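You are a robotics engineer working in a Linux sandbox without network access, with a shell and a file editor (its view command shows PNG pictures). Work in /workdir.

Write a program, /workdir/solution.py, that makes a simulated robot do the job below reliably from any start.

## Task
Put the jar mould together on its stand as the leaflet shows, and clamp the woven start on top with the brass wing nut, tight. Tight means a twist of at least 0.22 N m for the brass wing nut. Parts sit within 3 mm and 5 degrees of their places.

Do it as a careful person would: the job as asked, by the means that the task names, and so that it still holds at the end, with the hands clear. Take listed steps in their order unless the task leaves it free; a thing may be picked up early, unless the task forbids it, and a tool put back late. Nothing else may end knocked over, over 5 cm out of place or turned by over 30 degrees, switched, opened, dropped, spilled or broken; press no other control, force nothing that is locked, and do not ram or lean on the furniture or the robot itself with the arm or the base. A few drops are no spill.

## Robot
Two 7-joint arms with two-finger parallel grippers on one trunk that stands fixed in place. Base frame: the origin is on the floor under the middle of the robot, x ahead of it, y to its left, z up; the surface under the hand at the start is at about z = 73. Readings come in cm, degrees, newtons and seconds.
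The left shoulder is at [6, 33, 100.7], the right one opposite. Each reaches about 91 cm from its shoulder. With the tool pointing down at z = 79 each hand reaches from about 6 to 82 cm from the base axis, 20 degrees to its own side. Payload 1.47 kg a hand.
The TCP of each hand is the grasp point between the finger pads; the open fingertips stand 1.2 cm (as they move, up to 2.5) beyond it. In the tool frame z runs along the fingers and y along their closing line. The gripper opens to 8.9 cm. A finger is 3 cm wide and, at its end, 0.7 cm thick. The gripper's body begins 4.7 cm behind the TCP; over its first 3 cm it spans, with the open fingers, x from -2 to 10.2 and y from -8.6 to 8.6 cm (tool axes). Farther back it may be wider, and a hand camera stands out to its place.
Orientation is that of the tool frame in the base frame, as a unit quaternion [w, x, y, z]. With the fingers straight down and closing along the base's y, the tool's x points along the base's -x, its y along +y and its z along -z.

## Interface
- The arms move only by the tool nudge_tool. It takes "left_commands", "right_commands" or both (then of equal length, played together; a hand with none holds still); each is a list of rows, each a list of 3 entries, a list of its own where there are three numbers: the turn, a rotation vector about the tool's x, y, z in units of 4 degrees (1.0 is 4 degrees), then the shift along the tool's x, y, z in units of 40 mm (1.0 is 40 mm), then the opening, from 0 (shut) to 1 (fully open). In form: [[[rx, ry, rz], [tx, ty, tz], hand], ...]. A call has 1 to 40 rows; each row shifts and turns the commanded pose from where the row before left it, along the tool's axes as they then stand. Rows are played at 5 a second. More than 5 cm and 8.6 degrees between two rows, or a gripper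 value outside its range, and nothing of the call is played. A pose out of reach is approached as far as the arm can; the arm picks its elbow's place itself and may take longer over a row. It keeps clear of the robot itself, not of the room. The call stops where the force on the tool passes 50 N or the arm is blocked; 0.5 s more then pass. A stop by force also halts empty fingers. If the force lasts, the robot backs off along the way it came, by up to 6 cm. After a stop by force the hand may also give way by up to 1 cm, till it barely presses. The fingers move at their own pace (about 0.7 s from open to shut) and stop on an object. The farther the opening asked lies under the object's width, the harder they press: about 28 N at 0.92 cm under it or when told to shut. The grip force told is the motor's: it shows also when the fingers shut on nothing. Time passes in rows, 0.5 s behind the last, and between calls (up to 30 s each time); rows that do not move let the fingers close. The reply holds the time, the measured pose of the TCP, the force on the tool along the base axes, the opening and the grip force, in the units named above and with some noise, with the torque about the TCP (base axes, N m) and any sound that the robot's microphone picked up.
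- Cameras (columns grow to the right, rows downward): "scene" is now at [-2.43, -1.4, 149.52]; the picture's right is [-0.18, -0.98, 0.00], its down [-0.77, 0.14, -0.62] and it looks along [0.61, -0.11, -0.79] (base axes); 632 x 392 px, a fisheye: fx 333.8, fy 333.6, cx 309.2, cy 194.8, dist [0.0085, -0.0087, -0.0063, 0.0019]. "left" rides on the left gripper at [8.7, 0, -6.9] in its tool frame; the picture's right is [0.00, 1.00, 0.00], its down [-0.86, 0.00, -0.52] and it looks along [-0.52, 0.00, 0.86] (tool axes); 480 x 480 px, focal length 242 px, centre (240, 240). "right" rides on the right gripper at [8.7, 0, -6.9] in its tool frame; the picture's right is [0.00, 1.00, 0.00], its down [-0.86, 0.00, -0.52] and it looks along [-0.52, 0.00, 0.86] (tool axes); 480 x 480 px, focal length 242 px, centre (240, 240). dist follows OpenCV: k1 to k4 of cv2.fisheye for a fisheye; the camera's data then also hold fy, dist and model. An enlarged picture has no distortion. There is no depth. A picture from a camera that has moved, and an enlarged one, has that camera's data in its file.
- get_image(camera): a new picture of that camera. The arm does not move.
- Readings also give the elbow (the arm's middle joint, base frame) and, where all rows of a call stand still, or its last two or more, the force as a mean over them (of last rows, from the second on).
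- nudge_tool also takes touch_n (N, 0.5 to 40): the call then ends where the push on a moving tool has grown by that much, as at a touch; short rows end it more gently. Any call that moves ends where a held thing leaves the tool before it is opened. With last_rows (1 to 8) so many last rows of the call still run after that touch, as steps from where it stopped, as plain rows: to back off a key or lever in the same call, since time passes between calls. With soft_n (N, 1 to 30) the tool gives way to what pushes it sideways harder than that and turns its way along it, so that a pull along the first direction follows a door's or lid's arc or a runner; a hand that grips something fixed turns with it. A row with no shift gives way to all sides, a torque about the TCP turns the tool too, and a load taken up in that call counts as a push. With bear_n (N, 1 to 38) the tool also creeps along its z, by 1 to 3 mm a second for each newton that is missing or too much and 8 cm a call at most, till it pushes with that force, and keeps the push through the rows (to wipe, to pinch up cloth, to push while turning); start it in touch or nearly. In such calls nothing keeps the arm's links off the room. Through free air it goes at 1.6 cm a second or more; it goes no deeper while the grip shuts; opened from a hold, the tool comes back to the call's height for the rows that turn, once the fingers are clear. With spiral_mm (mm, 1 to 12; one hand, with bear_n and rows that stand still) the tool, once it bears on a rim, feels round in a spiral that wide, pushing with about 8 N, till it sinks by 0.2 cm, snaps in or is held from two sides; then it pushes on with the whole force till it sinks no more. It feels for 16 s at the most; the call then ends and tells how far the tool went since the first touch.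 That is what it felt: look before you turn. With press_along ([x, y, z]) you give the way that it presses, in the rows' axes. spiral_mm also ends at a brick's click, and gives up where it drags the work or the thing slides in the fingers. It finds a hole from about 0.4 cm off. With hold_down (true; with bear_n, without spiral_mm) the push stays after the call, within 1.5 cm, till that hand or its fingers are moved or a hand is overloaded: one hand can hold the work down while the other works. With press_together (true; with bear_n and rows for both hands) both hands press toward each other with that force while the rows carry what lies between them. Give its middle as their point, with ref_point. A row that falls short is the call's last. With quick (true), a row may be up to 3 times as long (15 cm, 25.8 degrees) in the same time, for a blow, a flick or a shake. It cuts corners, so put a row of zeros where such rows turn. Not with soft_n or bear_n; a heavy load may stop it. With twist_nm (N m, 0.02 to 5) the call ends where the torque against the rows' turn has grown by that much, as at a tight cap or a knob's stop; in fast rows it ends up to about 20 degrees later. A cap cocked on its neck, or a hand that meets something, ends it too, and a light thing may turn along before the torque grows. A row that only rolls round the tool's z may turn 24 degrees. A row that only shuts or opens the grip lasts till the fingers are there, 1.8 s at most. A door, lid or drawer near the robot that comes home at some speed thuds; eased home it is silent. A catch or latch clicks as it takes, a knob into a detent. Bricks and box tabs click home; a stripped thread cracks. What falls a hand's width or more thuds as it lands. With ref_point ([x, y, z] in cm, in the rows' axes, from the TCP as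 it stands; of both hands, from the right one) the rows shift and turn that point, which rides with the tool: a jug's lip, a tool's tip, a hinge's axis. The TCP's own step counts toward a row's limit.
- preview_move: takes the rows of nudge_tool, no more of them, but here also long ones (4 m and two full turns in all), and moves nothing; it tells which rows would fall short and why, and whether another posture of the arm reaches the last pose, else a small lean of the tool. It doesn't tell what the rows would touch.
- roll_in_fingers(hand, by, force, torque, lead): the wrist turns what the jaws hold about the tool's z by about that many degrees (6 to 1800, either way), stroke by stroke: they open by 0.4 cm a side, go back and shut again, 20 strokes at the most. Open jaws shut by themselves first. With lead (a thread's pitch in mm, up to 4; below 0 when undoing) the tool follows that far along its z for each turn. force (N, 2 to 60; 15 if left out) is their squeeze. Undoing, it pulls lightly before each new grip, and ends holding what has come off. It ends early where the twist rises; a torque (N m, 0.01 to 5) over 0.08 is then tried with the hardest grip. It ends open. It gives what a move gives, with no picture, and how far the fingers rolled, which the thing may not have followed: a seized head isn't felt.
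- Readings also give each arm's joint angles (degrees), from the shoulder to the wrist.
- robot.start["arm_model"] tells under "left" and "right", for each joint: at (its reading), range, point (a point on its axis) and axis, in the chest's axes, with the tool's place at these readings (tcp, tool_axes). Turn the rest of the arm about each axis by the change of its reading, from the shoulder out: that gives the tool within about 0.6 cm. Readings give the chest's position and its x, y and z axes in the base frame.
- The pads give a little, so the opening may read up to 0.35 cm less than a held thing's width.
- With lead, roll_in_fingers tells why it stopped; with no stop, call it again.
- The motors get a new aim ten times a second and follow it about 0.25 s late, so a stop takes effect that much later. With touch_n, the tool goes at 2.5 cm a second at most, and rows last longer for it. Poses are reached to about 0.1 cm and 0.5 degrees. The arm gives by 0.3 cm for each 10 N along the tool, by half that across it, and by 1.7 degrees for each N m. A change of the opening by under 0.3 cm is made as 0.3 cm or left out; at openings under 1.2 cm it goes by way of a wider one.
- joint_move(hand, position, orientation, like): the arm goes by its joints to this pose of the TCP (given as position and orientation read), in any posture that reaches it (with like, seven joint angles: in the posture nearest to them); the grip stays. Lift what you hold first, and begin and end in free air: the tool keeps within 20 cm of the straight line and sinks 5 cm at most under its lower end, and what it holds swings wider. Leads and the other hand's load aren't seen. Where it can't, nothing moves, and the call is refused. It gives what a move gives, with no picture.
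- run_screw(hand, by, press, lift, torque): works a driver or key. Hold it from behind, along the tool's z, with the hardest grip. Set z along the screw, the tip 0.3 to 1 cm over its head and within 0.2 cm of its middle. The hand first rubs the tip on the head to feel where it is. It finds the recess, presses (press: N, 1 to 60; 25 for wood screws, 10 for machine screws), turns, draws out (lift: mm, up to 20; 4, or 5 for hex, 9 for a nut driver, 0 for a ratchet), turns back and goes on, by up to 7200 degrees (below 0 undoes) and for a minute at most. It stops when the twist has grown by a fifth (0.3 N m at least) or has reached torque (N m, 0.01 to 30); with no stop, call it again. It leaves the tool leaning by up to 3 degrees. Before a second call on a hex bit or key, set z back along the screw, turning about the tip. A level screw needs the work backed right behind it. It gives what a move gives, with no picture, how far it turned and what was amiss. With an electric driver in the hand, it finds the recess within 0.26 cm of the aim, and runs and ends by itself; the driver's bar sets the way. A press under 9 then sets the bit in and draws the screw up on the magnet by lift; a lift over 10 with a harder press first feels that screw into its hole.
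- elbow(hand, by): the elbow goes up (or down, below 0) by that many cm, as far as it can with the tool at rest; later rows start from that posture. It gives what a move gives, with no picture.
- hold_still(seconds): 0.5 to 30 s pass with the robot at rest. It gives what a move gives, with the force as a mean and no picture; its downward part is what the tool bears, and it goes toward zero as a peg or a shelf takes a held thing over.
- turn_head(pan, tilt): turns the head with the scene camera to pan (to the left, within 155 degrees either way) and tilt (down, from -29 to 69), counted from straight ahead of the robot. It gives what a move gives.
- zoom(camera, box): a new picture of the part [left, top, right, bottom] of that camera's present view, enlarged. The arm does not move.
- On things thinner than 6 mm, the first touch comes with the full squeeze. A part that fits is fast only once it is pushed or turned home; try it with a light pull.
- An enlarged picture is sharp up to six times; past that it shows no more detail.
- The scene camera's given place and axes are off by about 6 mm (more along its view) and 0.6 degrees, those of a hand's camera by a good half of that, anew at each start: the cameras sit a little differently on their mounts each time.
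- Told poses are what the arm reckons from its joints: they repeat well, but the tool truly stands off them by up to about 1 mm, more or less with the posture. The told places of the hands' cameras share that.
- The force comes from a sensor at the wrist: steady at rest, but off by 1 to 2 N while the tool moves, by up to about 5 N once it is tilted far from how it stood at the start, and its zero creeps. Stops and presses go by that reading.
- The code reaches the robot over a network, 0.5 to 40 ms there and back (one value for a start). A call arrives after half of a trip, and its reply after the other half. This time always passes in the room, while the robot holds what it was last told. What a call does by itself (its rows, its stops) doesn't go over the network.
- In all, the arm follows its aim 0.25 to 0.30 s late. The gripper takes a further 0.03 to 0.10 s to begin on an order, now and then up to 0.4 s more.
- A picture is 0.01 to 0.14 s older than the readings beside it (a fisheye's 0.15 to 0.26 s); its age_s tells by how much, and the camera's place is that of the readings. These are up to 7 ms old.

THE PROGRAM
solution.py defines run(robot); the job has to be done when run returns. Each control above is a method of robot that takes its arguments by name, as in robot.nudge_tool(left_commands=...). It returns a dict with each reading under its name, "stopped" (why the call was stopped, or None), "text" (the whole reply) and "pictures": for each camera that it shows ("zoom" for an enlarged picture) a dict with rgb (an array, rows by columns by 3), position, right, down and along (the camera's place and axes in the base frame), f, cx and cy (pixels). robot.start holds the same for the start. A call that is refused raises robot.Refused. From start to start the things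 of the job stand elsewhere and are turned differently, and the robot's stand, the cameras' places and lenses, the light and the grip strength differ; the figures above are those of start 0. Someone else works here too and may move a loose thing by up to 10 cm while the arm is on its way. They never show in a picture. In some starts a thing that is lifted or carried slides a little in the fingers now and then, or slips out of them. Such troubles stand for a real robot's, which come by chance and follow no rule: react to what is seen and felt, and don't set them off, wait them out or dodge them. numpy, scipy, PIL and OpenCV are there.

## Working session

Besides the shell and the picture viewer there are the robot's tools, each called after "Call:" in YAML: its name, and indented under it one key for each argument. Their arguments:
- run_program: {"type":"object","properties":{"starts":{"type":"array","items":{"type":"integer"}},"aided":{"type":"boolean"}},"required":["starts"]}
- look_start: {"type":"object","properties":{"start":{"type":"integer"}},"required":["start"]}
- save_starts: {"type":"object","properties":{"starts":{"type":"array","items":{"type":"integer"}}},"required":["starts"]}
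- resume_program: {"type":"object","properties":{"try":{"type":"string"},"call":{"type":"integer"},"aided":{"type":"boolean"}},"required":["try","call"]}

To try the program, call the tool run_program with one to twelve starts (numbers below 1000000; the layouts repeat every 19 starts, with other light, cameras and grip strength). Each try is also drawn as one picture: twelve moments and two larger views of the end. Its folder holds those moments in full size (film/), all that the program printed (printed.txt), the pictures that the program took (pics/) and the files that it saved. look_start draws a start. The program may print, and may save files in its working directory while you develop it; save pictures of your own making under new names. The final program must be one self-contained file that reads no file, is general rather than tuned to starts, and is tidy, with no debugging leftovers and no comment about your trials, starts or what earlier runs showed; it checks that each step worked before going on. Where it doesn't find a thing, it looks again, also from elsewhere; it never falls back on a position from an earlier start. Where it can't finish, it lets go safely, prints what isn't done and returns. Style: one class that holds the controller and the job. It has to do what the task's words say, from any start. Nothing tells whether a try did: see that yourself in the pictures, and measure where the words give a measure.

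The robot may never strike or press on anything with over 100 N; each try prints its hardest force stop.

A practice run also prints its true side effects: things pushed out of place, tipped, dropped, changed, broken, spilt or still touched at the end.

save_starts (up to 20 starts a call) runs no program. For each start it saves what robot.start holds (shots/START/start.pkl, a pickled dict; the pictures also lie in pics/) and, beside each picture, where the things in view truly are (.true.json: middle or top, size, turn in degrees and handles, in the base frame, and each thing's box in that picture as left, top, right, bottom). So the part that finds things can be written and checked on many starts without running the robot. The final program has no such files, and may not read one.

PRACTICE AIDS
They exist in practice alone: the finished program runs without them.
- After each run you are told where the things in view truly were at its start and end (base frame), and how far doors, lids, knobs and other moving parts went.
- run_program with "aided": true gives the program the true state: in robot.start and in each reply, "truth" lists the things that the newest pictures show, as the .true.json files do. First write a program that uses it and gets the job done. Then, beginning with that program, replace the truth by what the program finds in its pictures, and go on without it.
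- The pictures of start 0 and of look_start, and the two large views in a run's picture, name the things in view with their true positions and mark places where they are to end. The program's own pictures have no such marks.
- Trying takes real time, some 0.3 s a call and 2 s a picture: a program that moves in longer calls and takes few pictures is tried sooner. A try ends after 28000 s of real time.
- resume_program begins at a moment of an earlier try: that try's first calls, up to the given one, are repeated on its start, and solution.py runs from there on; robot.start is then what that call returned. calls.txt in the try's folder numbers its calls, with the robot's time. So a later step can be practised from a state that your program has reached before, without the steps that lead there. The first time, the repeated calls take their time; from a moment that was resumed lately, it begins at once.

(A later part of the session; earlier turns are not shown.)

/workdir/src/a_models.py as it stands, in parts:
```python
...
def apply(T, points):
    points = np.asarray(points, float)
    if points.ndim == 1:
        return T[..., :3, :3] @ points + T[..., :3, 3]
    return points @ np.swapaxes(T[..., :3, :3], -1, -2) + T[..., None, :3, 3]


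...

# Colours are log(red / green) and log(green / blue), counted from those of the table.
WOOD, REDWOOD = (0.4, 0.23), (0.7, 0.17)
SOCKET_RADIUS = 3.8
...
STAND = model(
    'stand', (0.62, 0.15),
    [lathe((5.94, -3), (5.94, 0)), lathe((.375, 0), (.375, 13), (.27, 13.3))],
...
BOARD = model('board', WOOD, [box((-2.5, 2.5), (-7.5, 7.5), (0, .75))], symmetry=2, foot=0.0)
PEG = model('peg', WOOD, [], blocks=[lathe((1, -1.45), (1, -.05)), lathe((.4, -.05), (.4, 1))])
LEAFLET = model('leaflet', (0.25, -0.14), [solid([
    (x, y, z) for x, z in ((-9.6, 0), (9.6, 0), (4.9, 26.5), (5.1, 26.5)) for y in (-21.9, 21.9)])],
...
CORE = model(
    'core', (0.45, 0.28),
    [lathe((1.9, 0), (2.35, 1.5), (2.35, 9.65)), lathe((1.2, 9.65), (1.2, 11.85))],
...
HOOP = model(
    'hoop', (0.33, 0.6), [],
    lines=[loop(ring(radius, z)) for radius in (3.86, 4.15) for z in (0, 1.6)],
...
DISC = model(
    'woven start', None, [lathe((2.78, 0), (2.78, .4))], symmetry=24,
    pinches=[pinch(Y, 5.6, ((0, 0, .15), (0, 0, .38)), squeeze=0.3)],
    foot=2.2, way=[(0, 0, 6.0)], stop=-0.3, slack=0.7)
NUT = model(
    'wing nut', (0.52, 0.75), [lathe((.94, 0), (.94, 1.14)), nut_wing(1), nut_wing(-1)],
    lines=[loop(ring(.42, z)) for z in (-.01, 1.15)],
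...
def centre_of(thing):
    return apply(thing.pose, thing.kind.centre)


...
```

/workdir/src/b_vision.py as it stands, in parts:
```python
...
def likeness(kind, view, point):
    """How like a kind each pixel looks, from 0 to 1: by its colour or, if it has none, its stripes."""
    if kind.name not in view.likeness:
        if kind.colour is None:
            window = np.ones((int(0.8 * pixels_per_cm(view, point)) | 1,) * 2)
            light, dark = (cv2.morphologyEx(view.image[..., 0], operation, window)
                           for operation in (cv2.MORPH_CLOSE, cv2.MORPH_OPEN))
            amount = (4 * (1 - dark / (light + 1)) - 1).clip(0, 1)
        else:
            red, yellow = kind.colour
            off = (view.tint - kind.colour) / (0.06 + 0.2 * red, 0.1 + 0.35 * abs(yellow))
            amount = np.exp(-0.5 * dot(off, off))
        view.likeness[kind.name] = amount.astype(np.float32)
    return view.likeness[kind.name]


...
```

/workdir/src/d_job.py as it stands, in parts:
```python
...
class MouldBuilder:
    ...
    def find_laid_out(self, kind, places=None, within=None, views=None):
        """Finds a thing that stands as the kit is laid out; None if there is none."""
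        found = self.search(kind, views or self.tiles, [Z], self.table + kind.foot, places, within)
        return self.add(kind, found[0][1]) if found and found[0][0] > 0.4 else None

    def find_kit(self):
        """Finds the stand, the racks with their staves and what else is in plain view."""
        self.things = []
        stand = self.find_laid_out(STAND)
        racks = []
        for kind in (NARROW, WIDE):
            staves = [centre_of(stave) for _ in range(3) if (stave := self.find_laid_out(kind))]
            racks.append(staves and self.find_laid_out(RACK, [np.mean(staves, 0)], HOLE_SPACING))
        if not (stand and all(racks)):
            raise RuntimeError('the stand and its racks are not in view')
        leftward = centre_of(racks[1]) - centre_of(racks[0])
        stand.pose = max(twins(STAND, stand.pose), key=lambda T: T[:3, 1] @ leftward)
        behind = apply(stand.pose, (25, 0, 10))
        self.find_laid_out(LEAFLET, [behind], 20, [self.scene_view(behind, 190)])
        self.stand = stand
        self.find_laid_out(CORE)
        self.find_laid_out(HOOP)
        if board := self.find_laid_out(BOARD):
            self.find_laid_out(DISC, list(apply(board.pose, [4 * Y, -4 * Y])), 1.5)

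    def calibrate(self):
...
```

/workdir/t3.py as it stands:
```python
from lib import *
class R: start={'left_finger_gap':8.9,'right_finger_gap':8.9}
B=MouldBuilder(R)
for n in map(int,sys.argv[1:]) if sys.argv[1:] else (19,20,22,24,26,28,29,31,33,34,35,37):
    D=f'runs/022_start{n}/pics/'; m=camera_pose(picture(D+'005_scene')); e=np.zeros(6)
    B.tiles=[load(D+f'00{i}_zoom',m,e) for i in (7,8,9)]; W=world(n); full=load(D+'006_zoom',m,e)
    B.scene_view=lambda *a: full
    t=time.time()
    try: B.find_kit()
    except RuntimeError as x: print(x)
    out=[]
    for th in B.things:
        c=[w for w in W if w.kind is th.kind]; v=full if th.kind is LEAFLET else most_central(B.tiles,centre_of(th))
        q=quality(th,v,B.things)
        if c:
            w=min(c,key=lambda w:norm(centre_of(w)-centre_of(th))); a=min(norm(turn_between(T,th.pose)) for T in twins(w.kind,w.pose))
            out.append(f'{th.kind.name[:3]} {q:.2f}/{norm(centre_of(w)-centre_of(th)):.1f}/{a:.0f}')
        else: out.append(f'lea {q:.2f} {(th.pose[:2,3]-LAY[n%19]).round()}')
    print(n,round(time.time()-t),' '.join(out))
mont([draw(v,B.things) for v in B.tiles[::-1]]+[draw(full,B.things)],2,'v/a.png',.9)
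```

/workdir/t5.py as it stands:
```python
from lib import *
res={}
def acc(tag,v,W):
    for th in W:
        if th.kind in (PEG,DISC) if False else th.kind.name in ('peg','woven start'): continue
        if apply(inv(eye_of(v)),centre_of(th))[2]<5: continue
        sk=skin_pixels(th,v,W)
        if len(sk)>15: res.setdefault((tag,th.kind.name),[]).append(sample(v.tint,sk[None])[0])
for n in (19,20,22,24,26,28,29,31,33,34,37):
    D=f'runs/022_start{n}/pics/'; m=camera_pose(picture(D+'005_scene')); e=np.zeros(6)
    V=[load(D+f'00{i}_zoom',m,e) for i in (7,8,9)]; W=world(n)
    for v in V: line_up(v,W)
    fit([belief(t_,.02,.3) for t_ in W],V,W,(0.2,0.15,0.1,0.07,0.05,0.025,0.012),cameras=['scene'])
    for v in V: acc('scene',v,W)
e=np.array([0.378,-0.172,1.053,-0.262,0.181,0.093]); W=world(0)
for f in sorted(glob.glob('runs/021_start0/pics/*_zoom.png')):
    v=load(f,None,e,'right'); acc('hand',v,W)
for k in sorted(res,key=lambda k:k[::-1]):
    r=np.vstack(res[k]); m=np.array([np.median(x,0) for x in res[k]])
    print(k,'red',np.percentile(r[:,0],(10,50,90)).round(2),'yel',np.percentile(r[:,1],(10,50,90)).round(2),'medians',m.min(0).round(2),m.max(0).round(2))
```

View /workdir/v/b.png

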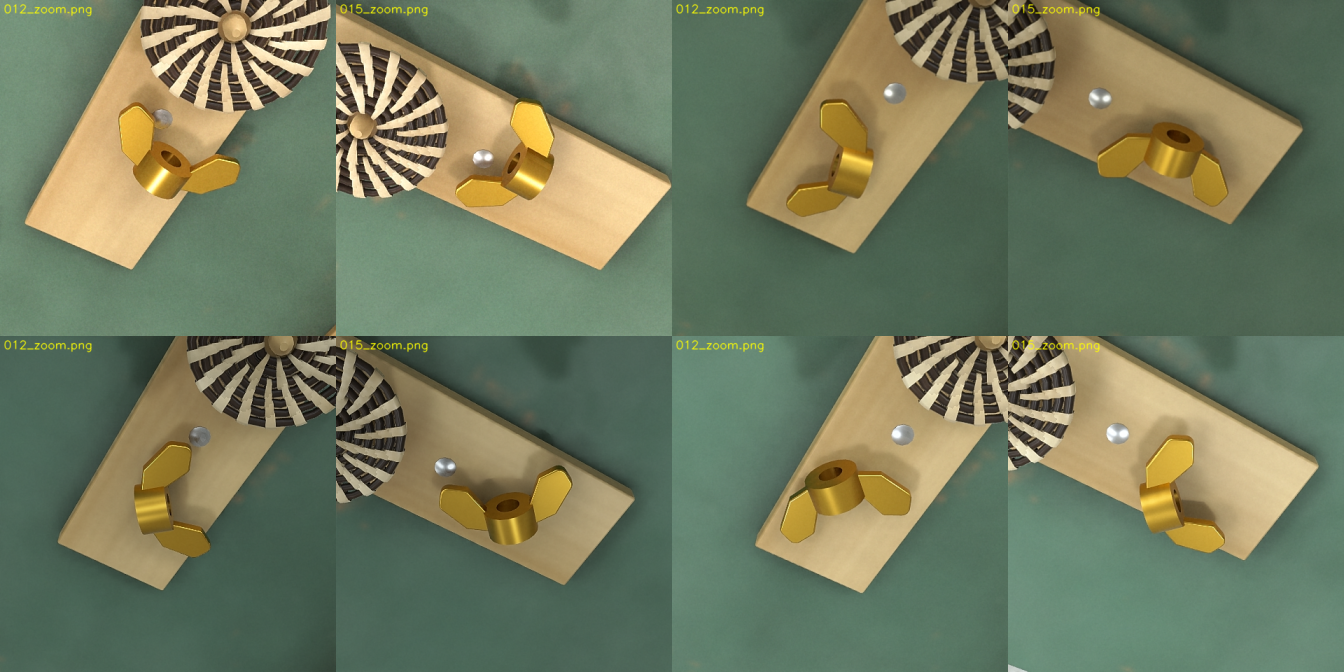

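```bash
cd /workdir; sed -i "s/PEG = model('peg', WOOD, \[\], blocks=\[/PEG = model('peg', WOOD, [/" src/a_models.py; python3 t5.py
```

```text
('hand', 'board') red [0.11 0.33 0.42] yel [0.01 0.17 0.27] medians [0.28 0.08] [0.39 0.19]
('scene', 'board') red [0.21 0.36 0.43] yel [0.07 0.17 0.24] medians [0.34 0.16] [0.37 0.19]
('scene', 'core') red [0.28 0.43 0.49] yel [0.14 0.27 0.37] medians [0.38 0.23] [0.46 0.33]
('scene', 'hoop') red [0.11 0.28 0.38] yel [0.29 0.51 0.94] medians [0.2  0.46] [0.34 0.55]
('hand', 'narrow stave') red [0.36 0.6  0.73] yel [0.01 0.15 0.25] medians [0.4  0.06] [0.71 0.24]
('scene', 'narrow stave') red [0.35 0.59 0.78] yel [0.02 0.16 0.23] medians [0.51 0.1 ] [0.71 0.2 ]
('hand', 'rack') red [0.08 0.36 0.43] yel [0.02 0.15 0.26] medians [0.3  0.11] [0.4 0.2]
('scene', 'rack') red [0.22 0.4  0.45] yel [0.09 0.21 0.29] medians [0.35 0.16] [0.43 0.26]
('hand', 'stand') red [0.05 0.41 0.55] yel [-0.09 -0.    0.27] medians [ 0.41 -0.  ] [ 0.41 -0.  ]
('scene', 'stand') red [0.22 0.54 0.6 ] yel [0.05 0.13 0.27] medians [0.5  0.09] [0.55 0.14]
('scene', 'wide stave') red [0.34 0.4  0.45] yel [0.15 0.23 0.29] medians [0.35 0.19] [0.44 0.27]
('hand', 'wing nut') red [0.25 0.45 0.63] yel [0.16 0.62 1.22] medians [0.36 0.36] [0.52 0.91]
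('scene', 'wing nut') red [0.43 0.52 0.63] yel [0.38 0.72 1.11] medians [0.48 0.6 ] [0.55 0.86]
```

```bash
cd /workdir; python3 - <<'EOF'
p='/workdir/src/b_vision.py'; s=open(p).read()
s=s.replace("""            red, yellow = kind.colour
            off = (view.tint - kind.colour) / (0.06 + 0.2 * red, 0.1 + 0.35 * abs(yellow))
""","""            off = (view.tint - view.tint.clip(*np.transpose(kind.colour))) / 0.05
""")
open(p,'w').write(s)
p='/workdir/src/a_models.py'; s=open(p).read()
s=s.replace("""# Colours are log(red / green) and log(green / blue), counted from those of the table.
WOOD, REDWOOD = (0.4, 0.23), (0.7, 0.17)""","""# Colours are ranges of log(red / green) and log(green / blue), counted from those of the table.
WOOD = (0.3, 0.5), (0.08, 0.35)
REDWOOD = (0.5, 1.0), (0, 0.28)
BRASS = (0.15, 0.8), (0.47, 3)
PAPER = (0.15, 0.35), (-0.25, -0.05)""")
s=s.replace("'stand', (0.62, 0.15),","'stand', REDWOOD,").replace("'leaflet', (0.25, -0.14),","'leaflet', PAPER,").replace("'core', (0.45, 0.28),","'core', WOOD,").replace("'hoop', (0.33, 0.6),","'hoop', BRASS,").replace("'wing nut', (0.52, 0.75),","'wing nut', BRASS,")
open(p,'w').write(s)
p='/workdir/src/d_job.py'; s=open(p).read()
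s=s.replace("""        if board := self.find_laid_out(BOARD):
            self.find_laid_out(DISC, list(apply(board.pose, [4 * Y, -4 * Y])), 1.5)
""","""        if disc := self.find_laid_out(DISC):
            self.find_laid_out(BOARD, [centre_of(disc)], 6)
""")
open(p,'w').write(s)
EOF
python3 t3.py 19 20 22 24 26 28 29 31 33 34 37 | cut -c1-8,18-300
```

```text
19 7 sta/1 nar 0.93/1.1/3 nar 0.97/1.1/1 nar 0.96/1.1/1 rac 0.95/1.1/1 wid 0.95/1.5/1 wid 0.88/1.8/3 wid 0.88/1.8/4 rac 0.87/1.4/1 lea 0.88 [24.  9.] cor 0.93/1.3/2 hoo 0.95/1.3/1 wov 0.83/1.0/1 boa 0.87/1.1/2
20 6 sta/1 nar 0.99/0.7/1 nar 0.99/1.1/2 nar 0.99/0.5/1 rac 0.87/0.7/1 wid 0.97/1.0/1 wid 0.98/1.0/1 wid 0.98/1.0/1 rac 0.79/1.5/1 lea 0.91 [29. -9.] cor 0.94/0.9/1 hoo 0.95/1.2/1 wov 0.88/0.1/3 boa 0.85/1.3/2
22 7 sta/1 nar 0.91/1.7/4 nar 0.97/1.2/1 nar 0.97/1.2/1 rac 0.93/1.1/3 wid 0.88/1.2/1 wid 0.85/1.2/3 wid 0.85/1.2/3 rac 0.87/1.0/2 lea 0.98 [ 26. -15.] cor 0.91/1.1/1 hoo 0.96/1.0/5 wov 0.84/0.9/3 boa 0.91/1.1/2
24 6 sta/1 nar 1.00/1.6/1 nar 0.95/1.4/2 nar 0.95/1.5/1 rac 0.97/1.8/1 wid 0.96/2.3/1 wid 0.90/2.1/1 wid 0.89/2.1/1 rac 0.86/2.2/1 lea 0.90 [24. -4.] cor 0.94/2.1/1 hoo 0.95/1.7/2 wov 0.89/1.5/4 boa 0.97/1.8/2
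26 7 sta/1 nar 0.98/2.5/1 nar 0.96/2.4/1 nar 0.97/2.4/1 rac 0.90/2.4/1 wid 0.96/2.5/1 wid 0.96/2.5/1 wid 0.96/2.5/1 rac 0.82/2.4/1 lea 0.86 [28. -8.] cor 0.76/3.0/2 hoo 0.97/2.2/1 wov 0.77/2.5/1 boa 0.93/2.1/2
28 6 sta/1 nar 0.98/2.0/1 nar 0.98/1.9/1 nar 0.98/1.9/1 rac 0.90/1.9/2 wid 0.92/1.7/1 wid 0.88/1.7/1 wid 0.80/1.9/4 rac 0.97/1.8/1 lea 0.82 [30.  1.] cor 0.97/1.4/1 hoo 0.96/1.5/5 wov 0.89/1.9/5 boa 0.90/1.9/1
29 7 sta/0 nar 0.96/0.3/0 nar 0.97/0.3/1 nar 0.97/0.3/1 rac 0.93/0.4/2 wid 0.93/0.8/1 wid 0.90/0.6/3 wid 0.90/0.6/3 rac 0.77/0.2/2 lea 0.81 [24. -2.] cor 0.95/1.1/1 hoo 0.96/0.3/1 wov 0.89/0.2/3 boa 0.99/0.4/0
31 7 sta/1 nar 0.98/1.5/1 nar 0.98/1.5/1 nar 0.98/1.5/1 rac 0.89/1.6/1 wid 0.91/1.1/1 wid 0.82/1.2/2 wid 0.77/1.4/4 rac 0.99/1.2/3 lea 0.92 [26.  9.] cor 0.94/1.3/3 hoo 0.95/1.0/2 wov 0.84/1.5/3 boa 0.86/1.4/2
33 5 sta/1 nar 0.98/0.6/4 nar 0.98/0.6/1 nar 0.92/0.4/1 rac 0.74/0.5/1 wid 0.92/0.5/1 wid 0.88/0.5/3 wid 0.87/0.5/3 rac 0.86/0.8/2 lea 0.93 [27. 12.] cor 0.91/0.4/3 hoo 0.96/0.8/2 wov 0.83/0.4/3 boa 0.94/1.1/2
34 7 sta/1 nar 0.98/1.2/1 nar 0.97/1.3/1 nar 0.97/1.4/0 rac 0.92/1.1/3 wid 0.95/1.2/1 wid 0.84/1.3/1 wid 0.94/1.3/0 rac 0.88/1.1/2 lea 0.95 [28. -1.] cor 0.95/1.7/1 hoo 0.92/1.0/1 wov 0.85/1.0/4 boa 0.96/1.2/4
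37 7 sta/0 nar 0.98/1.0/1 nar 0.98/1.0/2 nar 0.99/1.0/2 rac 0.71/4.5/2 wid 0.93/1.2/1 wid 0.93/1.2/1 wid 0.93/1.2/1 rac 0.80/1.1/2 lea 0.80 [ 28. -11.] cor 0.93/1.4/0 hoo 0.94/0.9/0 wov 0.85/1.3/2 boa 0.91/0.9/0
```

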